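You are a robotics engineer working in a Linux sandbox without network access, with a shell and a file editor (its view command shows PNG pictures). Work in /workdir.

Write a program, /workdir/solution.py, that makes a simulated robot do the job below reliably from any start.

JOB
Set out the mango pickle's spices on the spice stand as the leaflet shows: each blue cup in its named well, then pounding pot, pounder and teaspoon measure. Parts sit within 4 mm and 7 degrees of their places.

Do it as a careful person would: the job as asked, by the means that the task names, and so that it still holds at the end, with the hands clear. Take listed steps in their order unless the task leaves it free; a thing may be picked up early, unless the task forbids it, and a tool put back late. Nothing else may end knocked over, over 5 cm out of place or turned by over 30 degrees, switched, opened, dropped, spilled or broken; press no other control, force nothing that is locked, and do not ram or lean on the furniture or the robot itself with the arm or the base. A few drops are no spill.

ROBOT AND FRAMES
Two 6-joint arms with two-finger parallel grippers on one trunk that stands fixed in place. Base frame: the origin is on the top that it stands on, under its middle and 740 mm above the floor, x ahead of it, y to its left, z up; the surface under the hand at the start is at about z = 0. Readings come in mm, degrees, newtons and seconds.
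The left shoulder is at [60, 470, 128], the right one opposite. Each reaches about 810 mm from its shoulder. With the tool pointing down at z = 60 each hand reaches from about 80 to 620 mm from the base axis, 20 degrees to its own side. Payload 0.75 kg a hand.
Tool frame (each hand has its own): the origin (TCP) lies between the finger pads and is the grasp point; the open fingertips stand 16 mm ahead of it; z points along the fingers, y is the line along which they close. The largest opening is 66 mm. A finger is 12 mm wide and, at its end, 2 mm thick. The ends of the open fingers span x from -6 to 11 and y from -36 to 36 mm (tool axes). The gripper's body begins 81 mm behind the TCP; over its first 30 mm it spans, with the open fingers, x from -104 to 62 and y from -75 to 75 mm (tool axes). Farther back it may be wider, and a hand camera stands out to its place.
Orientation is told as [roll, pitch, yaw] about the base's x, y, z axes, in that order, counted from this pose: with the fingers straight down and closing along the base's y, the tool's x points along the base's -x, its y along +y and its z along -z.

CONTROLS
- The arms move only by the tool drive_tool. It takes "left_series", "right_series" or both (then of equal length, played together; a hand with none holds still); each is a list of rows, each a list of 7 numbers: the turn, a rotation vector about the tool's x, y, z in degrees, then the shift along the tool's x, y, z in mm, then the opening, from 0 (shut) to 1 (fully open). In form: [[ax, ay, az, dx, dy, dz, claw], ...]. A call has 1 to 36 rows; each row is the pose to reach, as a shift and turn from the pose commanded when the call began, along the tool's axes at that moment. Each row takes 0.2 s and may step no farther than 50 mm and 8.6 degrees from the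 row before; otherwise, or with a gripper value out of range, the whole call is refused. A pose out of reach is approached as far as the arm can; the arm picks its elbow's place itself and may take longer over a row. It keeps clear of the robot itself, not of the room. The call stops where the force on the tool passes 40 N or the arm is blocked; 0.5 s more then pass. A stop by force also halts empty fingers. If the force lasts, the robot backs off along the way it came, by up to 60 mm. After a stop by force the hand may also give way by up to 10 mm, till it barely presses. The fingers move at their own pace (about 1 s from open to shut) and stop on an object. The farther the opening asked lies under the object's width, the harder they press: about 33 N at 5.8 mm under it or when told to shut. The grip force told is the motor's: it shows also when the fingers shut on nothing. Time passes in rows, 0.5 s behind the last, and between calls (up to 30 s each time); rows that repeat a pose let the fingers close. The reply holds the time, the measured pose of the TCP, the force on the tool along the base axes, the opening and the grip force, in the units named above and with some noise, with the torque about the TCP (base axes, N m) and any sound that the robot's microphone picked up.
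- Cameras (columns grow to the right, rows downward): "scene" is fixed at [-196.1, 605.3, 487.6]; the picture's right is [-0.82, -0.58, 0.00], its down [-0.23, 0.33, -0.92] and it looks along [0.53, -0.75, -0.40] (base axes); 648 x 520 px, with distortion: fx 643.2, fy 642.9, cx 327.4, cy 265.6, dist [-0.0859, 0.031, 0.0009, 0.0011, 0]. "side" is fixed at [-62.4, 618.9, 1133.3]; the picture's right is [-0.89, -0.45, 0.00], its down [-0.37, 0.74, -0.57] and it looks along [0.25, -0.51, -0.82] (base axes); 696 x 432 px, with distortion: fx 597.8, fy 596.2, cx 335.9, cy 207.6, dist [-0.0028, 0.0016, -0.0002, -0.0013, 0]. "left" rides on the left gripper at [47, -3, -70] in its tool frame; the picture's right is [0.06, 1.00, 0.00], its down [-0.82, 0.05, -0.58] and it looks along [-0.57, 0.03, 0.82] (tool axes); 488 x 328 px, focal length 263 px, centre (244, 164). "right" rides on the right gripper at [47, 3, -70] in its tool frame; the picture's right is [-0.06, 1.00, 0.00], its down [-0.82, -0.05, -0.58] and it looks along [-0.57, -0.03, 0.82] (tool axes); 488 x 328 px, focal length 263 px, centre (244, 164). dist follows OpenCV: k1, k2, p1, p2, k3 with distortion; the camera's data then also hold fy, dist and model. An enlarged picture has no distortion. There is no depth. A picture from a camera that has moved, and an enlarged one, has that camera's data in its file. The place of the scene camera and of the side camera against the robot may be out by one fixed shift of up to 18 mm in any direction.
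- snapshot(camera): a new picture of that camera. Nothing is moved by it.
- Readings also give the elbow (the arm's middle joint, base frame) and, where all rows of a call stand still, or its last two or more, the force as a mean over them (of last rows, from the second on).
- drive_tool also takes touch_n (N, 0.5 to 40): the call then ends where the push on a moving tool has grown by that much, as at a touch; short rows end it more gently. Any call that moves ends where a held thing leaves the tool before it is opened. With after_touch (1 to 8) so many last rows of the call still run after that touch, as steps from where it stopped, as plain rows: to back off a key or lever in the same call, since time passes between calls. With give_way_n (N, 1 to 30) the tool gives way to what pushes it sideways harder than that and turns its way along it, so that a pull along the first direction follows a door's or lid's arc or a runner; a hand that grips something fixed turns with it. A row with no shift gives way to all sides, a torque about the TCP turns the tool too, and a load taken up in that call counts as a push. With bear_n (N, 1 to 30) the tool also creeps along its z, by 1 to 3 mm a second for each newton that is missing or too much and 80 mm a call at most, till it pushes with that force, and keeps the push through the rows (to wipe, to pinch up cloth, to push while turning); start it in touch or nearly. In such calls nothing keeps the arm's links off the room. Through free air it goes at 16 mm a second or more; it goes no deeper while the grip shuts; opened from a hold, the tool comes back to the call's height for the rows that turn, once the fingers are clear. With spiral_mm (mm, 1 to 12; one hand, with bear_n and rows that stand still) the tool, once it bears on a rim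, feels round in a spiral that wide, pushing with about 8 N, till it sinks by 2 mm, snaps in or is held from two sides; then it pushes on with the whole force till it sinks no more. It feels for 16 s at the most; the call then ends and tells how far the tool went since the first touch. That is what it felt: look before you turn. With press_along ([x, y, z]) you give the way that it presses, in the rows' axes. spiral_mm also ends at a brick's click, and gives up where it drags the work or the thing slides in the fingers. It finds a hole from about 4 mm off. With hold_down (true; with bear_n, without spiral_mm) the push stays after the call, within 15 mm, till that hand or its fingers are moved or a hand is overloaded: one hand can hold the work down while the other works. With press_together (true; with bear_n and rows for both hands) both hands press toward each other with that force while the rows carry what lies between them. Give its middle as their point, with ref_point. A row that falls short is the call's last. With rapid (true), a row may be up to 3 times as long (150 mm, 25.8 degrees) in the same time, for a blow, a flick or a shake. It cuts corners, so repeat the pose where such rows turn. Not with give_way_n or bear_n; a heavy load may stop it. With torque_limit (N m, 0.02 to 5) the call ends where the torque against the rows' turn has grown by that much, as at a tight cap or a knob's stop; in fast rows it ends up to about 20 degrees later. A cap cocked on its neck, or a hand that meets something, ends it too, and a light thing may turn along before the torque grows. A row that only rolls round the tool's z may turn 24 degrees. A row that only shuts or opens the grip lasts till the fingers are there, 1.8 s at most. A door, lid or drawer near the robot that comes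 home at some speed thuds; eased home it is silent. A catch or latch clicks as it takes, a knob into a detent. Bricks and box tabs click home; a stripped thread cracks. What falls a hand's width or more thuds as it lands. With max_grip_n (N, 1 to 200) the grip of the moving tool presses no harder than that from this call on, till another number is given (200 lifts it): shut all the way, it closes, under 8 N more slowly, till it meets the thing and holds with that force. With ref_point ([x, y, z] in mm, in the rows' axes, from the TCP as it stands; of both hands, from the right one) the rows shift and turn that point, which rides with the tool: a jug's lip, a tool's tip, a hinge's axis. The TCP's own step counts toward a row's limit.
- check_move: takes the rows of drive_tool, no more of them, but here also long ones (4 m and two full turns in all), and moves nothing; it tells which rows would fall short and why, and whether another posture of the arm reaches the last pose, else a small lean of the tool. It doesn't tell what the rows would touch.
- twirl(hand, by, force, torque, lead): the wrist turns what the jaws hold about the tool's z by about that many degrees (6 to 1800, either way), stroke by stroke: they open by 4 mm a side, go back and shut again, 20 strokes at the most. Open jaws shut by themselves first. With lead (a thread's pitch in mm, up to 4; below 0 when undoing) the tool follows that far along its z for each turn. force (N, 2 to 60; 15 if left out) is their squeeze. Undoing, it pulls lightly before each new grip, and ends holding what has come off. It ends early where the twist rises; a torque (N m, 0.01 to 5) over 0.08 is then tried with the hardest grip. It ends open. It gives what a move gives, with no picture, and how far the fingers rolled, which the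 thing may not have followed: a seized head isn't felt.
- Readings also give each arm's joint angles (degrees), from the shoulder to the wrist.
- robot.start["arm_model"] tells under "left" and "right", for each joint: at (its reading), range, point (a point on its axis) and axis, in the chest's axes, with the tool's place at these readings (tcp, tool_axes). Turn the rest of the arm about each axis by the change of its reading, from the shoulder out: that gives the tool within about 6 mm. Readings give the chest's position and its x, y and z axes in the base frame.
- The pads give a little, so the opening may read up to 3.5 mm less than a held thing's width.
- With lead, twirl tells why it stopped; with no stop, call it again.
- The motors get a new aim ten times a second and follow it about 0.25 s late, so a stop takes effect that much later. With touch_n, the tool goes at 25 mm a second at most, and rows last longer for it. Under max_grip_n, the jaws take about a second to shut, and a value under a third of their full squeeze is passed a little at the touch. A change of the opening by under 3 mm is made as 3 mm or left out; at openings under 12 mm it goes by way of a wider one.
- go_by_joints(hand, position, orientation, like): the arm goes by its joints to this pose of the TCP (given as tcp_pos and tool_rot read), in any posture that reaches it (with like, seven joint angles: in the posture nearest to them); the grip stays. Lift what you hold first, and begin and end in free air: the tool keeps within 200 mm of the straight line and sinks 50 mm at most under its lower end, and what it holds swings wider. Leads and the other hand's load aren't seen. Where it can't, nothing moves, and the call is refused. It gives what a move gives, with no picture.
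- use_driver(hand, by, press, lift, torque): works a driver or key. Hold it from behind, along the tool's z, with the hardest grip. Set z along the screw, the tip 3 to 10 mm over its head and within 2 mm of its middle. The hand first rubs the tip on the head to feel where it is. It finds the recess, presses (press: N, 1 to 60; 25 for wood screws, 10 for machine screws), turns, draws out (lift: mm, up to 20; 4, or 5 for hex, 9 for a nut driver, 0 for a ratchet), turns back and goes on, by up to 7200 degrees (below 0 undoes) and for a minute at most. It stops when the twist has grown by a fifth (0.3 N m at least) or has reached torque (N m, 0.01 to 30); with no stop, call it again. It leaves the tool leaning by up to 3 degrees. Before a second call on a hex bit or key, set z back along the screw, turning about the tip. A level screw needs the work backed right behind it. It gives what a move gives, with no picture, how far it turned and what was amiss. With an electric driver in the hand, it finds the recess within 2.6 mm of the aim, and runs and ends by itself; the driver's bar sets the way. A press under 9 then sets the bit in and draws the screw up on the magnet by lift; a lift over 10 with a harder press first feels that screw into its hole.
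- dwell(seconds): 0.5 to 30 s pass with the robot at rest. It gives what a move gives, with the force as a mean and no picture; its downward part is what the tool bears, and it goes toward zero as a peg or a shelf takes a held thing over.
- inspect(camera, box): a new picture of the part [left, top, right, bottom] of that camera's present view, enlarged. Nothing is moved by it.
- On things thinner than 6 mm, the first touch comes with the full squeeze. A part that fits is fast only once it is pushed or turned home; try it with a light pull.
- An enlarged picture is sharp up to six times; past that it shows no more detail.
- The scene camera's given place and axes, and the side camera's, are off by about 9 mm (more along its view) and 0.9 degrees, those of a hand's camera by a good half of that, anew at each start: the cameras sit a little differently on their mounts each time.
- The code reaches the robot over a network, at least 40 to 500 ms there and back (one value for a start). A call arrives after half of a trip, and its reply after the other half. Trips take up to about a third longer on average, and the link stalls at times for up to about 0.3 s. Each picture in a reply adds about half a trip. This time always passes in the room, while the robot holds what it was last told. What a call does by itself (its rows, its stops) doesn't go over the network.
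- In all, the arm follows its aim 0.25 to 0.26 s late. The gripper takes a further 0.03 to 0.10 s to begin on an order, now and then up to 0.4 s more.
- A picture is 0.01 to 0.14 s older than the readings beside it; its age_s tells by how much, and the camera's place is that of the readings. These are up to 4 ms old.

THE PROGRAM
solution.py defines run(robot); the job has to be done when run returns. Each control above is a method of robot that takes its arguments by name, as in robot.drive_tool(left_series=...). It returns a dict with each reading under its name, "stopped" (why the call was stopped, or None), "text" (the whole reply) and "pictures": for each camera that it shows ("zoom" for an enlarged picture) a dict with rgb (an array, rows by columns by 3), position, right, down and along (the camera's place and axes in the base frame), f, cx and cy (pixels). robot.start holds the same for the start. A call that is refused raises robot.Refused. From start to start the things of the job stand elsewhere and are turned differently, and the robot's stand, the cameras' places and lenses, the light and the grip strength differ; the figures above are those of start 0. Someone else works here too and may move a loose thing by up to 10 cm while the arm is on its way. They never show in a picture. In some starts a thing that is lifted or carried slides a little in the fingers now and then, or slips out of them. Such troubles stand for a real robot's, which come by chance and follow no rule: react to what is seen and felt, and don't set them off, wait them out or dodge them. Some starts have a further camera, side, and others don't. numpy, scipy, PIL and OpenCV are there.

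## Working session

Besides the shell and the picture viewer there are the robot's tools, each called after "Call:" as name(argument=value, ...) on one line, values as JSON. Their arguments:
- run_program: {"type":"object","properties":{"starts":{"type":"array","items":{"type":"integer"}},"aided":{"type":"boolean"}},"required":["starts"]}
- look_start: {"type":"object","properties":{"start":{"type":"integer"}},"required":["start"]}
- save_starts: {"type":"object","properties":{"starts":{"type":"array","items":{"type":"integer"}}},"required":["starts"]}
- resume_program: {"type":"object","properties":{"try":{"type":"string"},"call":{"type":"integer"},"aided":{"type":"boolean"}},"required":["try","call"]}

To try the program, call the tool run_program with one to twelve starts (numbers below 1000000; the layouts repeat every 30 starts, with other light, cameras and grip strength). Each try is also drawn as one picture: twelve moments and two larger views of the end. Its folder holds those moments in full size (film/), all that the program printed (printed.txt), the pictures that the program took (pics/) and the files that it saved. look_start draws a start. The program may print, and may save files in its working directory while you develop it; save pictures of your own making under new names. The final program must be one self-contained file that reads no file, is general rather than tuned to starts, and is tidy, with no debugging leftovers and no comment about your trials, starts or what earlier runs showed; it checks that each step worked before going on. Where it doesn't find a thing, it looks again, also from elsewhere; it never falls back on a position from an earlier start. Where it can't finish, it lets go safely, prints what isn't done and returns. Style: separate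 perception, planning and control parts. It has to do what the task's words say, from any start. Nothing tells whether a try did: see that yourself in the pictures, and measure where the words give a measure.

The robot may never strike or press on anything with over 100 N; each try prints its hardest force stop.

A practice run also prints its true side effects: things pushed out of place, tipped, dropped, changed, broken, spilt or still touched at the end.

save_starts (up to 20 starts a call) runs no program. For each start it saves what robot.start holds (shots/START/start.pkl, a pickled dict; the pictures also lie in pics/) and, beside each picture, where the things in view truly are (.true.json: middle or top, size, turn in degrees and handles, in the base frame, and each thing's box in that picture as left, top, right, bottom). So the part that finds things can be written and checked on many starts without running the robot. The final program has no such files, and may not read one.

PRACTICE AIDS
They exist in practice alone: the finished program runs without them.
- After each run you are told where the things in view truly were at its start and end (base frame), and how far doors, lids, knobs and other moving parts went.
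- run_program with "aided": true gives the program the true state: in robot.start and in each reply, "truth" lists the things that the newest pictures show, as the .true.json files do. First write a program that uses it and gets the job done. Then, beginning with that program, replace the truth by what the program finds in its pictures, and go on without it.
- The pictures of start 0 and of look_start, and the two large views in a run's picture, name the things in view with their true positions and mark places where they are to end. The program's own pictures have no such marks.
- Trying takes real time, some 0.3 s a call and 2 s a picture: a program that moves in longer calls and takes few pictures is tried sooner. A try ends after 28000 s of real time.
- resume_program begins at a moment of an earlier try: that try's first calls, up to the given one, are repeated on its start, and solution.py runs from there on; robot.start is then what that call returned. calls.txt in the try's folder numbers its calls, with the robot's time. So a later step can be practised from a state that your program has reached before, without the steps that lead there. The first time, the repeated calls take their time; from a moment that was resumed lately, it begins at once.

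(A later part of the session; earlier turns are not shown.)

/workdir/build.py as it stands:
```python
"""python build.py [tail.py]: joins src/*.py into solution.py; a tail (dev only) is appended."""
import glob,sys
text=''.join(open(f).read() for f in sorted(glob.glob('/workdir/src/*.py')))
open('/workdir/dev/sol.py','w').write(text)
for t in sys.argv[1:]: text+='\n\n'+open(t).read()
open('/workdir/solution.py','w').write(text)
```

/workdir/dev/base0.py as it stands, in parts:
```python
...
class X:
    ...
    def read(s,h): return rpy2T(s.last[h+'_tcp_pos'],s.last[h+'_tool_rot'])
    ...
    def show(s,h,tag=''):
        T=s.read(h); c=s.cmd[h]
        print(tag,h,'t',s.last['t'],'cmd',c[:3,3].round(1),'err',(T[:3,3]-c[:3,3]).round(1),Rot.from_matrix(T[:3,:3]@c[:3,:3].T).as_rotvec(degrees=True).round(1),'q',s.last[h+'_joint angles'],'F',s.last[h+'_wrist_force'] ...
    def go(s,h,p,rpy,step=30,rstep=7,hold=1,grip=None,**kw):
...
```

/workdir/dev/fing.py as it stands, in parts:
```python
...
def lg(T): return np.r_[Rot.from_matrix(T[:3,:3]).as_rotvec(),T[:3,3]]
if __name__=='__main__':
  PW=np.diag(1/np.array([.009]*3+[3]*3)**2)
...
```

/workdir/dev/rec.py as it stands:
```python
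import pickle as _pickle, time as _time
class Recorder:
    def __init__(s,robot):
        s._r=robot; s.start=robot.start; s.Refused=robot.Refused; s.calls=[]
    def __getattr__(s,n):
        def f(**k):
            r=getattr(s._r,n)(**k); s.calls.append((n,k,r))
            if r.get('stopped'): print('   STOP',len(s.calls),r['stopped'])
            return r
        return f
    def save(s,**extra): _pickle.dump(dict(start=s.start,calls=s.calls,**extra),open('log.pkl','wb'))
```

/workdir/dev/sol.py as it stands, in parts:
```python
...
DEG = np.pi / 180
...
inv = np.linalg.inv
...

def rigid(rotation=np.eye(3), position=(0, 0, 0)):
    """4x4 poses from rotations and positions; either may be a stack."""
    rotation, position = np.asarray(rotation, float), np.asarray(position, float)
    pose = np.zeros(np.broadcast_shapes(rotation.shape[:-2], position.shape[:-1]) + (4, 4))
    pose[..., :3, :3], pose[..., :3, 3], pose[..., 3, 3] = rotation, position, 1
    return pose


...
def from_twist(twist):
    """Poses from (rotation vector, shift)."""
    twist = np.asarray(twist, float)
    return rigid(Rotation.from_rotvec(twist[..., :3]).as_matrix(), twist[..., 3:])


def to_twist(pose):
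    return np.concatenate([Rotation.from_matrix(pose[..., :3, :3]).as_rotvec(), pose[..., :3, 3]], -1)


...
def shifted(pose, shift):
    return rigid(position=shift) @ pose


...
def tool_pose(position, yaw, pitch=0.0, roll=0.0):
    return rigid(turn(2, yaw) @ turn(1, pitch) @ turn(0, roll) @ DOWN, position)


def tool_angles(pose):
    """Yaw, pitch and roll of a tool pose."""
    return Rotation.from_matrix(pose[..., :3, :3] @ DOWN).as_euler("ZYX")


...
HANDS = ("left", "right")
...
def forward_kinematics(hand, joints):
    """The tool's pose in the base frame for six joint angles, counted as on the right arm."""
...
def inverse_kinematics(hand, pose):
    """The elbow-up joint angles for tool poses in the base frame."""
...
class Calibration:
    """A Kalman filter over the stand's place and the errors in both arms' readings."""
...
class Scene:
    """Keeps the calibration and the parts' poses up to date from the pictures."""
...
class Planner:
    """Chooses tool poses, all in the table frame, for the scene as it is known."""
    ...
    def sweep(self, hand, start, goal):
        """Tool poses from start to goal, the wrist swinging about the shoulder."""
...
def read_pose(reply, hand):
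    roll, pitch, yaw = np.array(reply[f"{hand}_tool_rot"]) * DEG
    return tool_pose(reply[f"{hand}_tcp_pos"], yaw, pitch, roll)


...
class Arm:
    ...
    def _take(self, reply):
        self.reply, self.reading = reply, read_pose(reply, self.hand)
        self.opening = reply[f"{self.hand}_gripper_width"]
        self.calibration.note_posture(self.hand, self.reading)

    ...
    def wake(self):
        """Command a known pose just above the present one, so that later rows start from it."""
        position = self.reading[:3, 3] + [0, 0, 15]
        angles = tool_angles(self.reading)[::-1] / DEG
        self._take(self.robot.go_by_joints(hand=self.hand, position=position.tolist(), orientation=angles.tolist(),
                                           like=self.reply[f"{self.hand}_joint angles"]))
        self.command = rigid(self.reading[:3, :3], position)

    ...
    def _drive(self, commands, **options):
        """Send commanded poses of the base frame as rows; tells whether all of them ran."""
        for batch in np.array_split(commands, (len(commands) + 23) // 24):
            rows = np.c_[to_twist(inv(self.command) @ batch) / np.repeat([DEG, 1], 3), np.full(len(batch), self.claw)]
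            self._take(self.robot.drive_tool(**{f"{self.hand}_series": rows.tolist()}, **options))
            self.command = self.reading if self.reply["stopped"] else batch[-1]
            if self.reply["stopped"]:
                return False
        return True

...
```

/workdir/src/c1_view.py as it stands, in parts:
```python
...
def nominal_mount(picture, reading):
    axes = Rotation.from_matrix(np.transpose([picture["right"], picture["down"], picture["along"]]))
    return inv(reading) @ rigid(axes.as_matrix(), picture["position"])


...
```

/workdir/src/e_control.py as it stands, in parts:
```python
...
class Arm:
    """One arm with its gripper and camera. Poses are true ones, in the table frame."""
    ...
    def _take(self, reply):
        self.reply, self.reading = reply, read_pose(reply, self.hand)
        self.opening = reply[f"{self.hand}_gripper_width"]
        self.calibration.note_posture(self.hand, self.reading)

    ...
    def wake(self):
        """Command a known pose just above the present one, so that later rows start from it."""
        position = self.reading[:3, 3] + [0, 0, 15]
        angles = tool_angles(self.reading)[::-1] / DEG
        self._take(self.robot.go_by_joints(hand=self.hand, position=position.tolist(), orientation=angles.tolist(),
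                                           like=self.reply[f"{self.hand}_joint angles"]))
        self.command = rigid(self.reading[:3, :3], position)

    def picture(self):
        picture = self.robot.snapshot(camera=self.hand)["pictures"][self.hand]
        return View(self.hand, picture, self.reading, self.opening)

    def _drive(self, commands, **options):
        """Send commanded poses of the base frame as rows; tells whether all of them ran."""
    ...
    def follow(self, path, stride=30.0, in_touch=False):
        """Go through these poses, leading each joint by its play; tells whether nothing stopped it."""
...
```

Call:
run_program(starts=[0], aided=true)

```text
start 0: the program ran to its end; ended at 169 s after 98 calls; force stops 0; side effects: none; picture: runs/007_start0/film.png
truly, at the start (base frame, mm): turmeric cup middle [303.0, -247.0, 26.0], turned 90.0 degrees; chilli cup middle [335.0, -359.0, 26.0], turned -101.0 degrees; hing cup middle [272.0, 235.0, 26.0], turned -101.0 degrees; mustard cup middle [378.0, 138.0, 26.0], turned -19.0 degrees; salt cup middle [275.0, 119.0, 26.0], turned -153.0 degrees; brass pounding pot middle [237.0, -355.0, 33.0], turned -33.0 degrees; brass pounder middle [370.0, 218.0, 61.0], turned -90.0 degrees; teaspoon measure middle [426.0, -311.0, 16.0], turned -90.0 degrees; spice stand middle [330.0, -67.0, 29.0], turned -90.0 degrees; spice work board middle [330.0, -67.0, 14.0], turned -90.0 degrees; spice stand leaflet middle [579.0, -35.0, 133.0], turned -93.0 degrees
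truly, at the end (base frame, mm): turmeric cup middle [303.0, -247.0, 26.0], turned 90.0 degrees; chilli cup middle [372.0, -317.0, 26.0], turned -102.0 degrees; hing cup middle [272.0, 235.0, 26.0], turned -101.0 degrees; mustard cup middle [378.0, 138.0, 26.0], turned -19.0 degrees; salt cup middle [275.0, 119.0, 26.0], turned -153.0 degrees; brass pounding pot middle [237.0, -355.0, 33.0], turned -33.0 degrees; brass pounder middle [370.0, 218.0, 61.0], turned -90.0 degrees; teaspoon measure middle [426.0, -311.0, 16.0], turned -90.0 degrees; spice stand middle [330.0, -67.0, 29.0], turned -90.0 degrees
33.97 -64.21   0.01]
  move left miss [-0.65  0.2  -0.13  1.01  1.54  1.96] q [39.0, 15.2, 0.0, 72.1, 12.9, 108.5, 41.9]
look left survey False doubt 39.7 None [333.97 -64.21   0.01]
  move left miss [-0.42 -0.2  -0.44 -4.25  2.31  1.69] q [41.7, 0.9, 0.0, 89.6, -7.6, 95.8, -47.7]
look left survey True doubt 40.0 (163, np.float64(0.89)) [330.66 -62.15   0.02]
hing cost 0.0
  move left miss [-0.42  0.01 -0.36 -1.34  4.91  0.  ] q [49.4, -3.5, 0.0, 119.3, 1.2, 61.2, -41.9]
  settled [-0.23 -0.08 -0.25 -0.3   0.66 -0.61]
look left hing True doubt 3.0 (82, np.float64(0.81)) [328.8  -61.26   0.02]
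hing cost 0.2
  move left miss [-0.01 -0.11  0.03  0.68 -0.14  1.  ] q [55.5, -7.3, 0.0, 126.5, 1.6, 57.6, 43.8]
look left hing False doubt 2.0 (4, np.float64(1.0)) [328.8  -61.26   0.02]
mustard cost 0.1
  move left miss [ 0.36  0.33  0.31  2.18 -1.24 -3.19] q [47.0, 21.5, 0.0, 84.4, 2.1, 71.3, 4.9]
  settled [-0.14 -0.    0.11 -0.34  0.42 -0.39]
look left mustard False doubt 2.5 (26, np.float64(0.61)) [328.8  -61.26   0.02]
mustard cost 0.4
  move left miss [-0.24  0.02 -0.1  -1.78 -0.58  0.8 ] q [49.9, 27.1, 0.0, 78.4, 1.8, 71.5, 118.3]
look left mustard False doubt 2.9 (12, np.float64(0.83)) [328.8  -61.26   0.02]
salt cost 0.0
  move left miss [-0.12 -0.3  -0.15  0.97 -0.67  2.43] q [58.1, 13.7, 0.0, 97.3, 1.4, 66.0, 126.6]
  settled [ 0.05  0.11 -0.06  0.94 -1.13  0.72]
look left salt False doubt 2.5 (8, np.float64(1.0)) [328.8  -61.26   0.02]
salt cost 0.4
  move left miss [-0.28 -0.23  0.05 -0.7   0.9   0.61] q [60.4, 6.6, 0.0, 109.3, 1.2, 60.7, -1.1]
look left salt True doubt 2.2 (131, np.float64(0.84)) [329.54 -61.43   0.02]
pounder cost 0.7
  move left miss [ 0.5  -0.07  0.44  1.58 -3.57 -0.96] q [40.0, 4.1, 0.0, 94.2, 2.1, 78.7, -22.3]
  settled [-0.25  0.1  -0.19 -0.04  0.13 -0.02]
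look left pounder True doubt 2.0 (133, np.float64(0.91)) [330.28 -61.98   0.02]
pounder cost 0.2
  move left miss [-0.05 -0.15 -0.04 -1.93 -1.32 -1.15] q [44.6, 4.6, 0.0, 102.9, 1.4, 69.7, 42.8]
look left pounder False doubt 1.5 (8, np.float64(1.0)) [330.28 -61.98   0.02]
  move left miss [ 0.9  -0.14  0.15  3.85 -1.42 -0.09] q [8.5, -17.4, 0.0, 103.5, 2.4, 90.8, 5.7]
left play [[ 0.   -0.3  -1.8   0.   -0.01  0.  ]
 [-0.03  0.4  -0.56  0.26  1.6  -0.1 ]
 [ 0.13  0.15  0.64  0.    0.1   0.18]] 
cal {'joints': array([ 0.44,  0.22,  0.38,  1.53,  2.38, -2.24]), 'flex': array([ 0.  , -0.17, -0.02,  0.  ,  0.27,  0.  ]), 'base': array([ 1.23, -0.59, -0.12])}
true stand [330. -67.]
```

```bash
cd /workdir; head -60 runs/007_start0/printed.txt | cut -c1-150
```

```text
mount True
  move left miss [ 0.6  -1.3   0.11  1.5  -0.5   1.5 ] q [8.2, -17.3, 0.0, 104.3, 0.4, 91.7, 8.1]
mount True
  move right miss [-0.8 -0.6  0.1  0.1  0.8  7.1] q [8.1, -16.7, 0.0, 104.8, 0.7, 91.3, 8.1]
  move right miss [ 0.77 -0.8  -0.18  1.38 -5.1   0.61] q [58.7, 30.5, 0.0, 41.6, 18.1, 117.7, 65.4]
look right first True doubt 425.7 (286, np.float64(0.88)) [336.62 -66.32  -0.04]
strain (10, 0, 210)
  move right miss [-0.13 -0.89 -0.12 -5.86  2.38  2.06] q [53.8, 24.6, 0.0, 63.9, -2.0, 103.8, -3.0]
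look right survey True doubt 8.8 (267, np.float64(0.91)) [333.99 -63.03   0.01]
  move right miss [-1.22 -0.13  0.91  0.02  7.87 -4.55] q [60.3, 28.3, 0.0, 59.7, -2.1, 92.9, 104.4]
look right survey True doubt 1.8 (236, np.float64(0.9)) [333.9  -63.45   0.01]
  move right miss [ 0.1   1.1  -0.36  2.39 -3.91 -2.98] q [31.3, -7.6, 0.0, 100.3, 16.9, 79.2, 121.5]
look right survey True doubt 2.6 (42, np.float64(0.81)) [333.32 -64.27   0.01]
  move right miss [-0.1   1.37 -0.15  2.66 -1.34  3.99] q [22.8, 2.9, 0.0, 89.2, 6.7, 109.8, 26.9]
look right survey True doubt 2.5 (62, np.float64(0.98)) [333.44 -64.32   0.01]
  move right miss [ 0.03 -0.75  0.67 -0.21 -0.84 -0.12] q [21.4, -11.7, 0.0, 102.7, -10.5, 94.3, -64.9]
look right survey True doubt 2.2 (251, np.float64(0.92)) [333.77 -63.63   0.01]
turmeric cost 0.0
  move right miss [ 0.2   0.69 -0.07 -3.03 -4.47  0.61] q [41.7, 1.5, 0.0, 112.8, -2.5, 68.1, -44.9]
  settled [ 0.08 -0.   -0.24  0.44  0.16  1.14]
look right turmeric True doubt 1.5 (254, np.float64(0.78)) [333.7  -63.7    0.01]
turmeric cost 0.3
  move right miss [-0.03 -0.    0.29  0.82  0.37 -1.48] q [37.1, 8.2, 0.0, 106.2, -1.9, 67.8, -139.5]
look right turmeric False doubt 1.3 (28, np.float64(0.66)) [333.7  -63.7    0.01]
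chilli cost 0.1
  move right miss [ 0.23 -0.15  0.15 -1.77 -1.03  2.56] q [22.0, -4.2, 0.0, 119.9, -1.5, 66.2, -134.8]
  settled [ 0.04 -0.16  0.23  0.46 -0.46 -0.91]
look right chilli False doubt 1.6 (5, np.float64(0.4)) [333.7  -63.7    0.01]
chilli cost 0.8
  move right miss [ 0.09 -0.48  0.13 -2.5   0.73 -0.63] q [31.2, -15.8, 0.0, 132.5, -10.1, 57.7, 48.7]
look right chilli False doubt 1.6 (0, 0.0) [333.7  -63.7    0.01]
pot cost 0.6
  move right miss [ 0.01  0.32 -0.56  1.52  0.05  0.86] q [26.0, -13.5, 0.0, 131.9, 10.1, 80.7, 34.5]
  settled [ 0.05 -0.04 -0.08  0.02  0.02  0.2 ]
look right pot False doubt 1.7 (0, 0.0) [333.7  -63.7    0.01]
pot cost 1.1
  move right miss [-0.12 -0.71 -0.38 -0.93 -0.5  -1.47] q [9.9, -40.8, 0.0, 148.6, 16.7, 62.2, -55.0]
look right pot True doubt 1.9 (253, np.float64(0.89)) [333.84 -64.19   0.01]
spoon cost 0.1
  move right miss [ 0.47 -0.1   0.91 -1.23 -1.03 -3.23] q [23.1, 13.1, 0.0, 98.9, -2.1, 69.9, -32.7]
  settled [-0.08  0.07 -0.06  0.33 -0.37  0.31]
look right spoon False doubt 1.5 (16, np.float64(1.0)) [333.84 -64.19   0.01]
spoon cost 0.4
  move right miss [-0.32 -0.16 -0.18 -0.76  0.36  2.74] q [14.0, 8.7, 0.0, 107.8, 9.1, 62.4, -68.1]
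look right spoon True doubt 1.6 (160, np.float64(0.87)) [333.97 -64.21   0.01]
  move right miss [-0.   -0.2   0.96  5.61 -4.31 -1.69] q [7.7, -17.4, 0.0, 103.5, -1.8, 95.9, 12.4]
right play [[ 0.   -0.67 -2.72  0.   -0.23  0.  ]
 [ 0.69  0.45 -0.48 -0.88  1.83  0.53]
 [ 0.15  0.29  0.8   0.08  0.13  0.32]] 
cal {'joints': array([-0.06,  0.14, -0.05,  1.71, -1.97, -3.82]), 'flex': array([-0.  , -0.25, -0.19, -0.  , -0.6 , -0.  ]), 'base': array([ 0.  , -0.
strain (10, 0, 210)
strain (-10, 50, 190)
strain (-30, -20, 170)
  move left miss [ 0.61 -0.1   0.24  1.49 -3.57  1.5 ] q [47.5, 8.7, 0.0, 81.1, 13.1, 75.1, 136.3]
look left survey False doubt 36.9 None [333.97 -64.21   0.01]
  move left miss [-0.65  0.2  -0.13  1.01  1.54  1.96] q [39.0, 15.2, 0.0, 72.1, 12.9, 108.5, 41.9]
look left survey False doubt 39.7 None [333.97 -64.21   0.01]
  move left miss [-0.42 -0.2  -0.44 -4.25  2.31  1.69] q [41.7, 0.9, 0.0, 89.6, -7.6, 95.8, -47.7]
look left survey True doubt 40.0 (163, np.float64(0.89)) [330.66 -62.15   0.02]
hing cost 0.0
```

```bash
cd /workdir/dev; cat > p1.py <<'E'
from sol import *
import pickle,sys
np.set_printoptions(linewidth=220,suppress=True,precision=2)
def lagdata(path):
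    D=pickle.load(open(path,'rb')); cmd={}; out={h:[] for h in HANDS}; last=D['start']
    for n,k,r in D['calls']:
        if n=='go_by_joints':
            o=np.array(k['orientation'])*DEG; cmd[k['hand']]=tool_pose(k['position'],o[2],o[1],o[0]); h=k['hand']; C=cmd[h][None]
        elif n=='drive_tool':
            h='left' if 'left_series' in k else 'right'; rows=np.array(k[h+'_series']); C=np.concatenate([[cmd[h]],cmd[h]@from_twist(rows[:,:6]*np.repeat([DEG,1],3))]); cmd[h]=C[-1]
            if r['stopped']: cmd[h]=read_pose(r,h)
        else: continue
        q=inverse_kinematics(h,read_pose(r,h)); c=inverse_kinematics(h,C); q0=inverse_kinematics(h,read_pose(last,h)); last=r
        out[h].append(dict(q=q,c=c,q0=q0,J=np.delete(r[h+'_joint angles'],2),F=r[h+'_wrist_force'],w=r[h+'_gripper_width'],stop=r['stopped']))
    return out
if __name__=='__main__':
    o=lagdata(sys.argv[1])
    for d in o['right'][:45]:
        c=d['c']; print(len(c),'q',(d['q']/DEG).round(0),'ikerr',(d['q']/DEG-d['J']).round(1),'lag',(c[-1]-d['q'])/DEG,'moved',((d['q']-d['q0'])/DEG).round(2))
E
python p1.py ../runs/007_start0/log.pkl
```

```text
1 q [ 55.  33.  40.  -0. 109.  54.] ikerr [-0. -0. -0. -0.  0. -0.] lag [ 0.04 -0.09 -1.71  0.02  0.58  0.06] moved [-0.04  1.81 -4.24  0.    3.79 -0.06]
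17 q [  8. -17. 105.   1.  91.   8.] ikerr [-0.  -0.1  0.   0.  -0.   0.1] lag [-0.61 -1.22 -0.05  0.36  0.06 -0.77] moved [-46.61 -49.98  64.55   0.72 -17.85 -45.96]
18 q [ 59.  30.  42.  18. 118.  65.] ikerr [-0.  -0.1  0.1 -0.1 -0.1 -0. ] lag [ 0.15 -0.4  -1.34  0.28  0.18  0.32] moved [ 50.58  47.18 -63.11  17.3   26.38  57.2 ]
14 q [ 54.  25.  64.  -2. 104.  -3.] ikerr [ 0. -0.  0. -0.  0. -0.] lag [-0.21 -1.63 -0.42  0.01  0.28 -0.09] moved [ -4.86  -5.79  22.19 -20.02 -13.81 -68.41]
21 q [ 60.  28.  60.  -2.  93. 104.] ikerr [-0.  -0.   0.1 -0.   0.   0. ] lag [ 0.17 -0.45 -0.89  0.11  0.01  0.48] moved [  6.48   3.69  -4.13  -0.12 -10.92 107.42]
13 q [ 31.  -8. 100.  17.  79. 122.] ikerr [ 0.  -0.1  0.  -0.1  0.1  0.1] lag [-0.45 -1.02 -0.19  0.48  0.01 -0.03] moved [-28.98 -35.93  40.52  18.94 -13.64  17.15]
19 q [ 23.   3.  89.   7. 110.  27.] ikerr [ 0.  -0.1  0.1 -0.1 -0.1  0. ] lag [-0.2  -0.07 -1.39 -0.19  0.4  -0.38] moved [ -8.5   10.48 -11.03 -10.19  30.43 -94.61]
19 q [ 21. -12. 103. -10.  94. -65.] ikerr [-0.1 -0.   0.1  0.1  0.  -0. ] lag [ 0.11 -0.98 -0.17 -0.18  0.06 -0.1 ] moved [ -1.46 -14.56  13.5  -17.03 -15.37 -91.86]
11 q [ 42.   1. 113.  -2.  68. -45.] ikerr [-0.  -0.1  0.1  0.  -0.  -0.1] lag [ 0.29 -0.54  0.25  0.14 -0.29  0.31] moved [ 20.31  13.11  10.17   7.93 -26.26  19.95]
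5 q [ 42.   1. 115.  -2.  67. -45.] ikerr [ 0.  -0.   0.   0.1  0.   0. ] lag [ 0.   -1.38 -0.04  0.41 -0.01 -0.7 ] moved [ 0.09 -0.42  1.6   0.44 -0.75 -0.04]
5 q [ 42.  -0. 114.  -2.  68. -46.] ikerr [-0.1 -0.1  0.1  0.1  0.   0. ] lag [-0.33 -1.23 -1.14  0.37  0.17 -0.47] moved [-0.04 -0.98 -0.77  0.24  0.39 -0.69]
5 q [ 41.  -0. 114.  -1.  68. -45.] ikerr [-0.  -0.1  0.   0.1  0.1  0.1] lag [-0.29 -0.26 -0.04  0.08 -0.06  0.19] moved [-0.25 -0.01  0.57  0.31 -0.13  0.34]
5 q [ 41.   0. 114.  -2.  68. -46.] ikerr [-0.  -0.1 -0.   0.1  0.1  0.1] lag [-0.24 -0.36 -0.93 -0.18 -0.07 -0.27] moved [-0.1   0.24 -0.35 -0.25  0.3  -0.4 ]
5 q [ 41.   0. 115.  -2.  67. -46.] ikerr [-0.  -0.1  0.1 -0.  -0.1  0.1] lag [-0.23 -0.3  -0.24 -0.13  0.19  0.51] moved [ 0.01 -0.03  0.52 -0.08 -0.56  0.05]
19 q [  37.    8.  106.   -2.   68. -139.] ikerr [-0.1 -0.1  0.   0.1  0.1  0. ] lag [-0.08 -0.4  -0.91 -0.14  0.01 -0.32] moved [ -4.34   7.91  -8.27  -0.01   0.54 -93.77]
8 q [  22.   -4.  120.   -1.   66. -135.] ikerr [0.  0.  0.  0.  0.1 0.1] lag [-0.35 -1.1  -0.3   0.24  0.35  0.  ] moved [-14.98 -12.28  13.68   0.34  -1.55   4.72]
5 q [  22.   -4.  120.   -2.   67. -135.] ikerr [-0.  -0.1  0.1  0.1  0.1  0.1] lag [-0.15 -1.   -1.17 -0.17  0.35 -0.1 ] moved [-0.39 -0.21 -0.01 -0.03  0.35 -0.69]
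5 q [  22.   -4.  119.   -2.   67. -135.] ikerr [-0.  -0.  -0.   0.1  0.1 -0. ] lag [ 0.42 -0.31 -1.11 -0.22  0.29  0.51] moved [ 0.04  0.29 -0.52 -0.23  0.29  0.03]
5 q [  22.   -4.  120.   -2.   67. -135.] ikerr [-0.  -0.1  0.1  0.   0.   0. ] lag [ 0.23 -0.87 -0.46 -0.11  0.38  0.5 ] moved [ 0.35 -0.33  0.24 -0.14 -0.33  0.33]
5 q [  22.   -4.  119.   -2.   67. -135.] ikerr [ 0.  -0.1  0.1  0.   0.1  0.1] lag [-0.32 -0.17 -1.17  0.26  0.31  0.32] moved [-0.11  0.06 -0.15  0.09  0.31  0.24]
5 q [  22.   -4.  119.   -2.   67. -135.] ikerr [-0.  -0.1 -0.   0.1  0.1  0. ] lag [-0.22 -0.3  -0.86  0.11  0.03 -0.15] moved [-0.16  0.21 -0.32  0.16  0.25 -0.03]
17 q [ 26. -10. 126.   3.  62. -43.] ikerr [ 0.  -0.2  0.   0.   0.1  0. ] lag [ 0.59 -1.13  0.08 -0.26 -0.28  1.09] moved [ 4.64 -5.91  6.87  4.25 -4.8  91.59]
17 q [ 31. -16. 133. -10.  58.  49.] ikerr [-0.  -0.1  0.1 -0.   0.   0.1] lag [ 0.26 -0.9  -0.09 -0.02  0.04  0.4 ] moved [  4.77  -5.8    6.56 -12.74  -4.67  92.05]
10 q [ 26. -14. 132.  10.  81.  35.] ikerr [ 0.  -0.2  0.  -0.   0.   0.1] lag [-0.36 -0.   -0.05  0.21  0.09 -0.27] moved [ -5.15   2.18  -0.67  20.2   23.   -14.19]
5 q [ 26. -13. 132.  10.  81.  35.] ikerr [ 0.  -0.1  0.  -0.   0.   0.1] lag [-0.26 -0.23 -0.89 -0.01 -0.06  0.24] moved [-0.21  0.21 -0.11 -0.   -0.09 -0.03]
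5 q [ 26. -13. 132.  10.  80.  35.] ikerr [ 0.  -0.1  0.   0.1  0.  -0. ] lag [ 0.25 -1.08 -0.83 -0.1   0.11  0.56] moved [ 0.1   0.01 -0.09 -0.11 -0.2   0.23]
5 q [ 26. -14. 132.  10.  81.  35.] ikerr [ 0.  -0.2  0.  -0.   0.   0.1] lag [ 0.17 -0.55 -0.17 -0.07  0.18  0.17] moved [ 0.1  -0.69  0.2  -0.09  0.08  0.59]
5 q [ 26. -14. 132.  10.  81.  35.] ikerr [-0.  -0.1  0.1  0.  -0.   0.1] lag [-0.12 -0.   -1.01  0.01  0.2  -0.45] moved [-0.26  0.4  -0.05 -0.08  0.08 -0.12]
5 q [ 26. -14. 132.  10.  81.  35.] ikerr [ 0.  -0.1  0.1  0.  -0.   0. ] lag [ 0.23 -0.03 -1.    0.23  0.25 -0.41] moved [ 0.24  0.09 -0.09  0.03 -0.03 -0.15]
18 q [ 10. -41. 149.  17.  62. -55.] ikerr [-0.1 -0.1  0.   0.   0.  -0.1] lag [ 0.43 -0.37  0.06  0.13 -0.32  0.41] moved [-16.25 -27.22  16.84   6.92 -18.32 -90.17]
12 q [ 23.  13.  99.  -2.  70. -33.] ikerr [-0.  -0.1  0.1  0.  -0.   0. ] lag [ 0.51 -0.26 -1.15 -0.16  0.31  0.5 ] moved [ 13.31  53.87 -49.6  -18.81   7.61  22.37]
5 q [ 23.  13.  99.  -2.  70. -32.] ikerr [ 0.  -0.1  0.1 -0.   0.   0. ] lag [ 0.27 -0.14 -0.45  0.22  0.18 -0.54] moved [ 0.17  0.09  0.32 -0.17 -0.14  0.24]
5 q [ 23.  13.  99.  -2.  70. -34.] ikerr [-0.1 -0.1  0.1  0.   0.   0. ] lag [-0.03 -0.31 -0.27  0.16 -0.1  -0.55] moved [-0.01  0.23 -0.08  0.57  0.2  -1.4 ]
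5 q [ 23.  13.  99.  -2.  70. -34.] ikerr [ 0.  -0.1  0.   0.   0.   0.1] lag [-0.26 -1.11 -0.16 -0.15 -0.14 -0.24] moved [ 0.01 -0.01  0.05 -0.19 -0.17 -0.32]
5 q [ 23.  13.  99.  -2.  70. -34.] ikerr [ 0.1 -0.1  0.1 -0.1 -0.   0.1] lag [-0.25 -1.25 -0.13  0.16 -0.14  0.54] moved [-0.19  0.    0.05  0.18 -0.06  0.65]
5 q [ 23.  13.  99.  -2.  70. -34.] ikerr [-0.1 -0.2  0.1  0.1 -0.   0.1] lag [-0.12 -1.28 -0.12 -0.2  -0.2  -0.27] moved [-0.21 -0.06  0.03 -0.02  0.02 -0.5 ]
8 q [ 14.   9. 108.   9.  62. -68.] ikerr [ 0.  -0.1 -0.   0.   0.1  0. ] lag [-0.22 -1.42 -0.13  0.22 -0.01 -0.49] moved [ -8.82  -4.58   8.37  10.84  -7.23 -34.05]
18 q [  8. -18. 104.  -2.  96.  12.] ikerr [ 0.1 -0.1  0.1  0.1 -0.   0.1] lag [-0.21 -0.89 -0.93 -0.04 -0.09  0.29] moved [ -6.27 -26.18  -4.2  -10.87  33.43  80.57]
```

```bash
cd /workdir; python - <<'E'
s=open('src/e_control.py').read()
a=s.index("        position = self.reading[:3, 3] + [0, 0, 15]"); b=s.index("    def picture(self)")
s=s[:a]+'''        self.command = shifted(self.reading, (0, 0, 15))
        self._take(self.robot.go_by_joints(hand=self.hand, position=self.command[:3, 3].tolist(),
                                           orientation=(tool_angles(self.command)[::-1] / DEG).tolist(),
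                                           like=self.reply[f"{self.hand}_joint angles"]))

'''+s[b:]
open('src/e_control.py','w').write(s)
E
cat > dev/e5.py <<'E'
def run(robot):
    robot=Recorder(robot); st=robot.start
    cal=Calibration({h:nominal_mount(st['pictures'][h],read_pose(st,h)) for h in HANDS})
    a=Arm(robot,'right',cal); a.wake(); b=Arm(robot,'left',cal); b.wake(); plan=Planner(cal,Scene(cal))
    b.follow(plan.sweep('left',b.pose,tool_pose((330,430,250),0)))
    g=tool_pose((250,-30,180),0.3); a.follow(plan.sweep('right',a.pose,g))
    c0=inverse_kinematics('right',a.command)
    for v in list(np.arange(0,-1.81,-.12))+list(np.arange(-1.8,.61,.12))+[.6,-.6,-.7,.6,.7,-.8,-.9,.8,.9,-1.2,1.2,-2,2,-2,-2]:
        a._drive(np.array([forward_kinematics('right',c0+v*DEG)]*2))
    robot.save()
E
python build.py dev/rec.py dev/e5.py
```

```text
(no output)
```

Call:
run_program(starts=[3], aided=true)

```text
start 3: the program crashed; ended at 61 s after 53 calls; force stops 0; side effects: none; picture: runs/008_start3/film.png
truly, at the start (base frame, mm): turmeric cup middle [77.0, -272.0, 26.0], turned 176.0 degrees; chilli cup middle [185.0, -309.0, 26.0], turned -101.0 degrees; hing cup middle [253.0, 182.0, 26.0], turned -21.0 degrees; mustard cup middle [294.0, 285.0, 26.0], turned 133.0 degrees; salt cup middle [145.0, 275.0, 26.0], turned -110.0 degrees; brass pounding pot middle [200.0, -222.0, 33.0], turned -90.0 degrees; brass pounder middle [220.0, 268.0, 61.0], turned -90.0 degrees; teaspoon measure middle [276.0, -262.0, 16.0], turned -90.0 degrees; spice stand leaflet middle [459.0, -77.0, 133.0], turned -88.0 degrees
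truly, at the end (base frame, mm): turmeric cup middle [77.0, -272.0, 26.0], turned 176.0 degrees; chilli cup middle [185.0, -309.0, 26.0], turned -101.0 degrees; hing cup middle [253.0, 182.0, 26.0], turned -21.0 degrees; mustard cup middle [294.0, 285.0, 26.0], turned 133.0 degrees; salt cup middle [145.0, 275.0, 26.0], turned -110.0 degrees; brass pounding pot middle [200.0, -222.0, 33.0], turned -90.0 degrees; brass pounder middle [220.0, 268.0, 61.0], turned -90.0 degrees; teaspoon measure middle [276.0, -262.0, 16.0], turned -90.0 degrees; spice stand middle [180.0, -17.0, 29.0], turned -90.0 degrees; spice work board middle [180.0, -17.0, 14.0], turned -90.0 degrees; spice stand leaflet middle [459.0, -77.0, 133.0], turned -88.0 degrees
Traceback (most recent call last):
  File "solution.py", line 952, in run
    a._drive(np.array([forward_kinematics('right',c0+v*DEG)]*2))
    ~~~~~~~~^^^^^^^^^^^^^^^^^^^^^^^^^^^^^^^^^^^^^^^^^^^^^^^^^^^^
  File "solution.py", line 879, in _drive
    self._take(self.robot.drive_tool(**{f"{self.hand}_series": rows.tolist()}, **options))
               ~~~~~~~~~~~~~~~~~~~~~^^^^^^^^^^^^^^^^^^^^^^^^^^^^^^^^^^^^^^^^^^^^^^^^^^^^^
  File "solution.py", line 937, in f
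    r=getattr(s._r,n)(**k); s.calls.append((n,k,r))
Refused: row 1 steps farther than a row can; nothing moved
```

```bash
cd /workdir/dev; python - <<'E'
from p1 import *
o=lagdata('../runs/008_start3/log.pkl')['right']; q0=o[2]['q']; c0=o[2]['c'][-1]
for d in o[2:]: print('%5.2f'%((d['c'][-1]-c0)[0]/DEG),'q',(d['q']-q0)/DEG,'lag',(d['c'][-1]-d['q'])/DEG,d['F'])
E
```

```text
Traceback (most recent call last):
  File "<stdin>", line 2, in <module>
  File "/workdir/dev/p1.py", line 5, in lagdata
    D=pickle.load(open(path,'rb')); cmd={}; out={h:[] for h in HANDS}; last=D['start']
                  ~~~~^^^^^^^^^^^
FileNotFoundError: [Errno 2] No such file or directory: '../runs/008_start3/log.pkl'
```

```bash
cd /workdir; sed -i 's/,-1.2,1.2,-2,2,-2,-2\]/,-1.0,1.0,1.0]/' dev/e5.py; python build.py dev/rec.py dev/e5.py
```

```text
(no output)
```

Call:
run_program(starts=[3], aided=true)

```text
start 3: the program ran to its end; ended at 62 s after 53 calls; force stops 0; side effects: none; picture: runs/009_start3/film.png
truly, at the start (base frame, mm): turmeric cup middle [77.0, -272.0, 26.0], turned 176.0 degrees; chilli cup middle [185.0, -309.0, 26.0], turned -101.0 degrees; hing cup middle [253.0, 182.0, 26.0], turned -21.0 degrees; mustard cup middle [294.0, 285.0, 26.0], turned 133.0 degrees; salt cup middle [145.0, 275.0, 26.0], turned -110.0 degrees; brass pounding pot middle [200.0, -222.0, 33.0], turned -90.0 degrees; brass pounder middle [220.0, 268.0, 61.0], turned -90.0 degrees; teaspoon measure middle [276.0, -262.0, 16.0], turned -90.0 degrees; spice stand leaflet middle [459.0, -77.0, 133.0], turned -88.0 degrees
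truly, at the end (base frame, mm): turmeric cup middle [77.0, -272.0, 26.0], turned 176.0 degrees; chilli cup middle [185.0, -309.0, 26.0], turned -101.0 degrees; hing cup middle [253.0, 182.0, 26.0], turned -21.0 degrees; mustard cup middle [294.0, 285.0, 26.0], turned 133.0 degrees; salt cup middle [145.0, 275.0, 26.0], turned -110.0 degrees; brass pounding pot middle [200.0, -222.0, 33.0], turned -90.0 degrees; brass pounder middle [220.0, 268.0, 61.0], turned -90.0 degrees; teaspoon measure middle [276.0, -262.0, 16.0], turned -90.0 degrees; spice stand middle [180.0, -17.0, 29.0], turned -90.0 degrees; spice work board middle [180.0, -17.0, 14.0], turned -90.0 degrees; spice stand leaflet middle [459.0, -77.0, 133.0], turned -88.0 degrees
```

```bash
cd /workdir/dev; python - <<'E'
from p1 import *
o=lagdata('../runs/009_start3/log.pkl')['right']; q0=o[1]['q']; c0=o[1]['c'][-1]
for d in o[1:]: print('%5.2f'%((d['c'][-1]-c0)[0]/DEG),'q',(d['q']-q0)/DEG,'lag',(d['c'][-1]-d['q'])/DEG,d['F'])
E
```

```text
 0.00 q [0. 0. 0. 0. 0. 0.] lag [ 0.25 -0.53 -0.89 -0.14 -0.12  0.16] [-1.7, -3.9, -2.1]
 0.00 q [ 0.01  0.04 -0.09  0.    0.05 -0.09] lag [ 0.24 -0.57 -0.8  -0.14 -0.16  0.25] [-0.5, -4.0, -0.8]
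-0.12 q [ 0.03  0.08 -0.4  -0.08  0.25 -0.07] lag [ 0.09 -0.73 -0.61 -0.18 -0.49  0.11] [-1.6, -4.1, -1.7]
-0.24 q [ 0.02  0.04 -0.34 -0.46 -0.08 -0.09] lag [-0.01 -0.81 -0.79  0.08 -0.27  0.01] [-1.1, -1.7, 0.2]
-0.36 q [-0.03  0.09 -0.43 -0.35 -0.49 -0.03] lag [-0.09 -0.98 -0.82 -0.15  0.01 -0.17] [0.1, -1.6, 0.4]
-0.48 q [-0.03  0.11 -0.48 -0.36 -0.6  -0.14] lag [-0.2  -1.12 -0.89 -0.26  0.   -0.18] [-1.4, -1.1, -1.2]
-0.60 q [-0.15  0.11 -1.07 -0.66 -0.26 -0.27] lag [-0.2  -1.24 -0.42 -0.08 -0.46 -0.17] [0.1, -1.7, -0.7]
-0.72 q [-0.18  0.1  -1.1  -0.69 -0.65 -0.41] lag [-0.3  -1.35 -0.51 -0.17 -0.18 -0.16] [-1.0, -1.6, -0.6]
-0.84 q [-0.4   0.05 -0.99 -0.69 -0.85 -0.62] lag [-0.2  -1.42 -0.74 -0.29 -0.1  -0.06] [-0.4, -0.4, -2.2]
-0.96 q [-0.49  0.09 -1.14 -0.78 -1.09 -0.83] lag [-0.22 -1.58 -0.71 -0.32  0.02  0.03] [0.7, 1.9, 1.1]
-1.08 q [-0.53  0.04 -1.09 -1.28 -1.13 -0.87] lag [-0.31 -1.65 -0.88  0.06 -0.07 -0.05] [0.0, -0.1, -0.5]
-1.20 q [-0.83  0.09 -1.24 -1.13 -1.18 -1.18] lag [-0.12 -1.82 -0.85 -0.21 -0.13  0.13] [0.4, 1.6, -1.5]
-1.32 q [-0.83 -0.11 -1.28 -1.45 -1.51 -1.19] lag [-0.25 -1.75 -0.93 -0.01  0.07  0.02] [0.4, 1.6, -1.2]
-1.44 q [-0.81 -0.18 -1.49 -1.52 -1.28 -1.18] lag [-0.39 -1.79 -0.84 -0.05 -0.28 -0.11] [0.4, -0.6, -0.4]
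-1.56 q [-0.85 -0.21 -1.74 -1.76 -1.49 -1.34] lag [-0.46 -1.88 -0.71  0.06 -0.18 -0.07] [0.4, 1.2, -1.6]
-1.68 q [-0.96 -0.37 -1.72 -2.   -1.83 -1.36] lag [-0.47 -1.84 -0.85  0.18  0.04 -0.16] [0.8, 2.1, 0.2]
-1.80 q [-1.15 -0.37 -1.84 -1.92 -1.65 -1.45] lag [-0.41 -1.96 -0.85 -0.02 -0.27 -0.19] [-0.6, -0.3, -1.8]
-1.80 q [-1.13 -0.41 -1.87 -1.99 -1.65 -1.44] lag [-0.43 -1.92 -0.82  0.05 -0.27 -0.2 ] [-0.3, 0.6, -2.2]
-1.68 q [-1.18 -0.44 -1.88 -1.92 -1.67 -1.49] lag [-0.26 -1.77 -0.68  0.1  -0.13 -0.03] [0.4, 1.5, 0.8]
-1.56 q [-1.16 -0.54 -1.76 -2.   -1.76 -1.47] lag [-0.16 -1.55 -0.69  0.3   0.08  0.07] [1.1, 2.5, 0.4]
-1.44 q [-1.15 -0.55 -1.75 -1.77 -1.57 -1.45] lag [-0.05 -1.42 -0.58  0.2   0.01  0.17] [1.3, 1.7, 0.9]
-1.32 q [-1.14 -0.56 -1.75 -1.63 -1.56 -1.45] lag [ 0.07 -1.29 -0.46  0.18  0.13  0.28] [1.4, 3.1, 0.3]
-1.20 q [-1.15 -0.54 -1.75 -1.28 -1.53 -1.45] lag [ 0.2  -1.19 -0.34 -0.06  0.21  0.4 ] [0.7, 2.6, 1.5]
-1.08 q [-1.14 -0.57 -1.58 -1.28 -1.53 -1.33] lag [ 0.31 -1.04 -0.39  0.06  0.33  0.41] [0.2, 1.5, 0.3]
-0.96 q [-1.11 -0.57 -1.43 -1.17 -1.05 -1.28] lag [ 0.39 -0.92 -0.42  0.07 -0.03  0.48] [0.3, -1.0, 0.1]
-0.84 q [-0.94 -0.55 -1.25 -1.18 -1.24 -1.11] lag [ 0.35 -0.82 -0.48  0.2   0.28  0.43] [1.6, 2.4, 1.0]
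-0.72 q [-0.78 -0.63 -0.99 -1.1  -1.07 -0.84] lag [ 0.31 -0.62 -0.62  0.24  0.23  0.28] [0.8, 0.5, 0.1]
-0.60 q [-0.66 -0.48 -1.25 -1.01 -0.61 -0.71] lag [ 0.3  -0.65 -0.24  0.27 -0.11  0.27] [-0.9, -1.3, -0.1]
-0.48 q [-0.46 -0.54 -1.09 -0.88 -0.72 -0.41] lag [ 0.23 -0.47 -0.28  0.26  0.12  0.09] [0.5, -0.3, 0.6]
-0.36 q [-0.48 -0.26 -1.07 -0.55 -0.33 -0.41] lag [ 0.36 -0.63 -0.18  0.05 -0.15  0.2 ] [0.7, -0.9, 0.6]
-0.24 q [-0.34 -0.23 -0.9  -0.4  -0.4  -0.27] lag [ 0.35 -0.54 -0.23  0.02  0.05  0.18] [-0.3, 1.4, 1.3]
-0.12 q [-0.19 -0.25 -0.42 -0.33 -0.79 -0.01] lag [ 0.32 -0.4  -0.58  0.07  0.55  0.05] [-0.5, 0.1, 0.9]
 0.00 q [ 0.03  0.   -0.32 -0.24 -0.01  0.22] lag [ 0.22 -0.53 -0.57  0.1  -0.11 -0.07] [-0.1, -1.9, -0.7]
 0.12 q [ 0.04  0.16 -0.31 -0.14  0.16  0.24] lag [ 0.33 -0.57 -0.46  0.12 -0.16  0.04] [-0.4, -2.6, 0.0]
 0.24 q [ 0.26  0.19 -0.3  -0.    0.11  0.26] lag [ 0.22 -0.48 -0.35  0.1   0.01  0.13] [-0.3, -1.3, 0.6]
 0.36 q [ 0.33  0.24 -0.1   0.16  0.13  0.43] lag [ 0.28 -0.41 -0.43  0.06  0.12  0.09] [0.7, 1.3, 1.6]
 0.48 q [ 0.46  0.23  0.19  0.18 -0.01  0.67] lag [ 0.26 -0.28 -0.6   0.16  0.37 -0.03] [0.8, 0.9, 1.4]
 0.60 q [0.46 0.59 0.08 0.53 0.42 0.66] lag [ 0.39 -0.52 -0.37 -0.06  0.06  0.09] [-0.6, -2.2, 0.0]
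 0.60 q [0.46 0.59 0.1  0.53 0.4  0.66] lag [ 0.39 -0.52 -0.39 -0.06  0.08  0.09] [-2.0, -2.0, -0.2]
-0.60 q [-0.02  0.59 -0.63 -0.62 -0.62 -0.03] lag [-0.33 -1.72 -0.86 -0.12 -0.1  -0.41] [-1.1, -1.3, -0.2]
-0.70 q [-0.04  0.61 -0.94 -0.77 -0.45 -0.16] lag [-0.41 -1.84 -0.64 -0.07 -0.36 -0.39] [-0.8, 0.5, -1.5]
 0.60 q [ 0.71  0.54 -0.23  0.22  0.52  0.51] lag [ 0.13 -0.47 -0.06  0.25 -0.04  0.24] [0.6, -0.2, 0.8]
 0.70 q [ 0.74  0.68 -0.02  0.47  0.64  0.64] lag [ 0.21 -0.51 -0.17  0.09 -0.05  0.22] [0.3, -1.0, 1.4]
-0.80 q [-0.19  0.51 -0.65 -0.99 -0.7  -0.31] lag [-0.36 -1.84 -1.04  0.05 -0.21 -0.34] [-0.2, 0.2, -1.4]
-0.90 q [-0.3   0.33 -0.8  -0.96 -1.02 -0.52] lag [-0.36 -1.77 -0.99 -0.08  0.01 -0.22] [0.1, 0.6, -0.2]
 0.80 q [ 0.95  0.82 -0.16  0.41  0.72  0.85] lag [ 0.1  -0.55  0.07  0.25 -0.04  0.11] [0.0, 0.5, 0.5]
 0.90 q [ 0.94  1.02 -0.08  0.74  0.84  0.84] lag [ 0.2  -0.65  0.09  0.02 -0.06  0.21] [1.1, -0.5, 0.5]
-1.00 q [-0.59  0.46 -1.12 -0.81 -0.84 -0.61] lag [-0.17 -1.99 -0.77 -0.32 -0.27 -0.23] [-0.5, -0.1, -1.5]
 1.00 q [ 1.17  1.21 -0.45  0.63  1.31  0.97] lag [ 0.07 -0.74  0.56  0.23 -0.43  0.19] [1.4, 0.6, 0.5]
 1.00 q [ 1.19  1.22 -0.32  0.65  1.3   1.09] lag [ 0.05 -0.76  0.43  0.22 -0.42  0.07] [2.0, 0.8, 1.5]
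```

```bash
cd /workdir/dev; python - <<'E'
from p1 import *
o=lagdata('../runs/009_start3/log.pkl')['right'][1:]
for lo,hi in((12,17),(29,39)):
    E=np.array([to_twist(inv(forward_kinematics('right',d['c'][-1]))@forward_kinematics('right',d['q']))/np.repeat([DEG,1],3) for d in o[lo:hi]])
    print(E,'\nsd',E.std(0))
E
```

```text
[[ 1.93  1.75 -0.34  3.59 -0.07 19.8 ]
 [ 2.11  1.98 -0.35  5.23  0.2  19.6 ]
 [ 2.07  1.83 -0.48  4.94  1.01 19.82]
 [ 2.06  1.66 -0.4   4.62  0.97 20.21]
 [ 2.24  2.09 -0.31  5.5   0.29 21.23]] 
sd [0.1  0.16 0.06 0.66 0.43 0.58]
[[ 0.77  0.58  0.15 -1.95 -2.6   6.29]
 [ 0.58  0.45  0.16 -2.11 -2.14  5.82]
 [ 0.39  0.22  0.27 -2.33 -1.73  6.46]
 [ 0.99  0.69  0.28 -0.41 -2.85  7.42]
 [ 0.99  0.67  0.29 -1.32 -3.34  7.17]
 [ 0.69  0.45  0.09 -1.23 -2.01  5.84]
 [ 0.59  0.42  0.2  -1.5  -2.18  5.69]
 [ 0.49  0.2   0.3  -1.83 -2.15  5.45]
 [ 0.59  0.58  0.3  -1.99 -2.37  6.22]
 [ 0.59  0.58  0.3  -1.99 -2.37  6.32]] 
sd [0.19 0.16 0.07 0.54 0.43 0.6 ]
```

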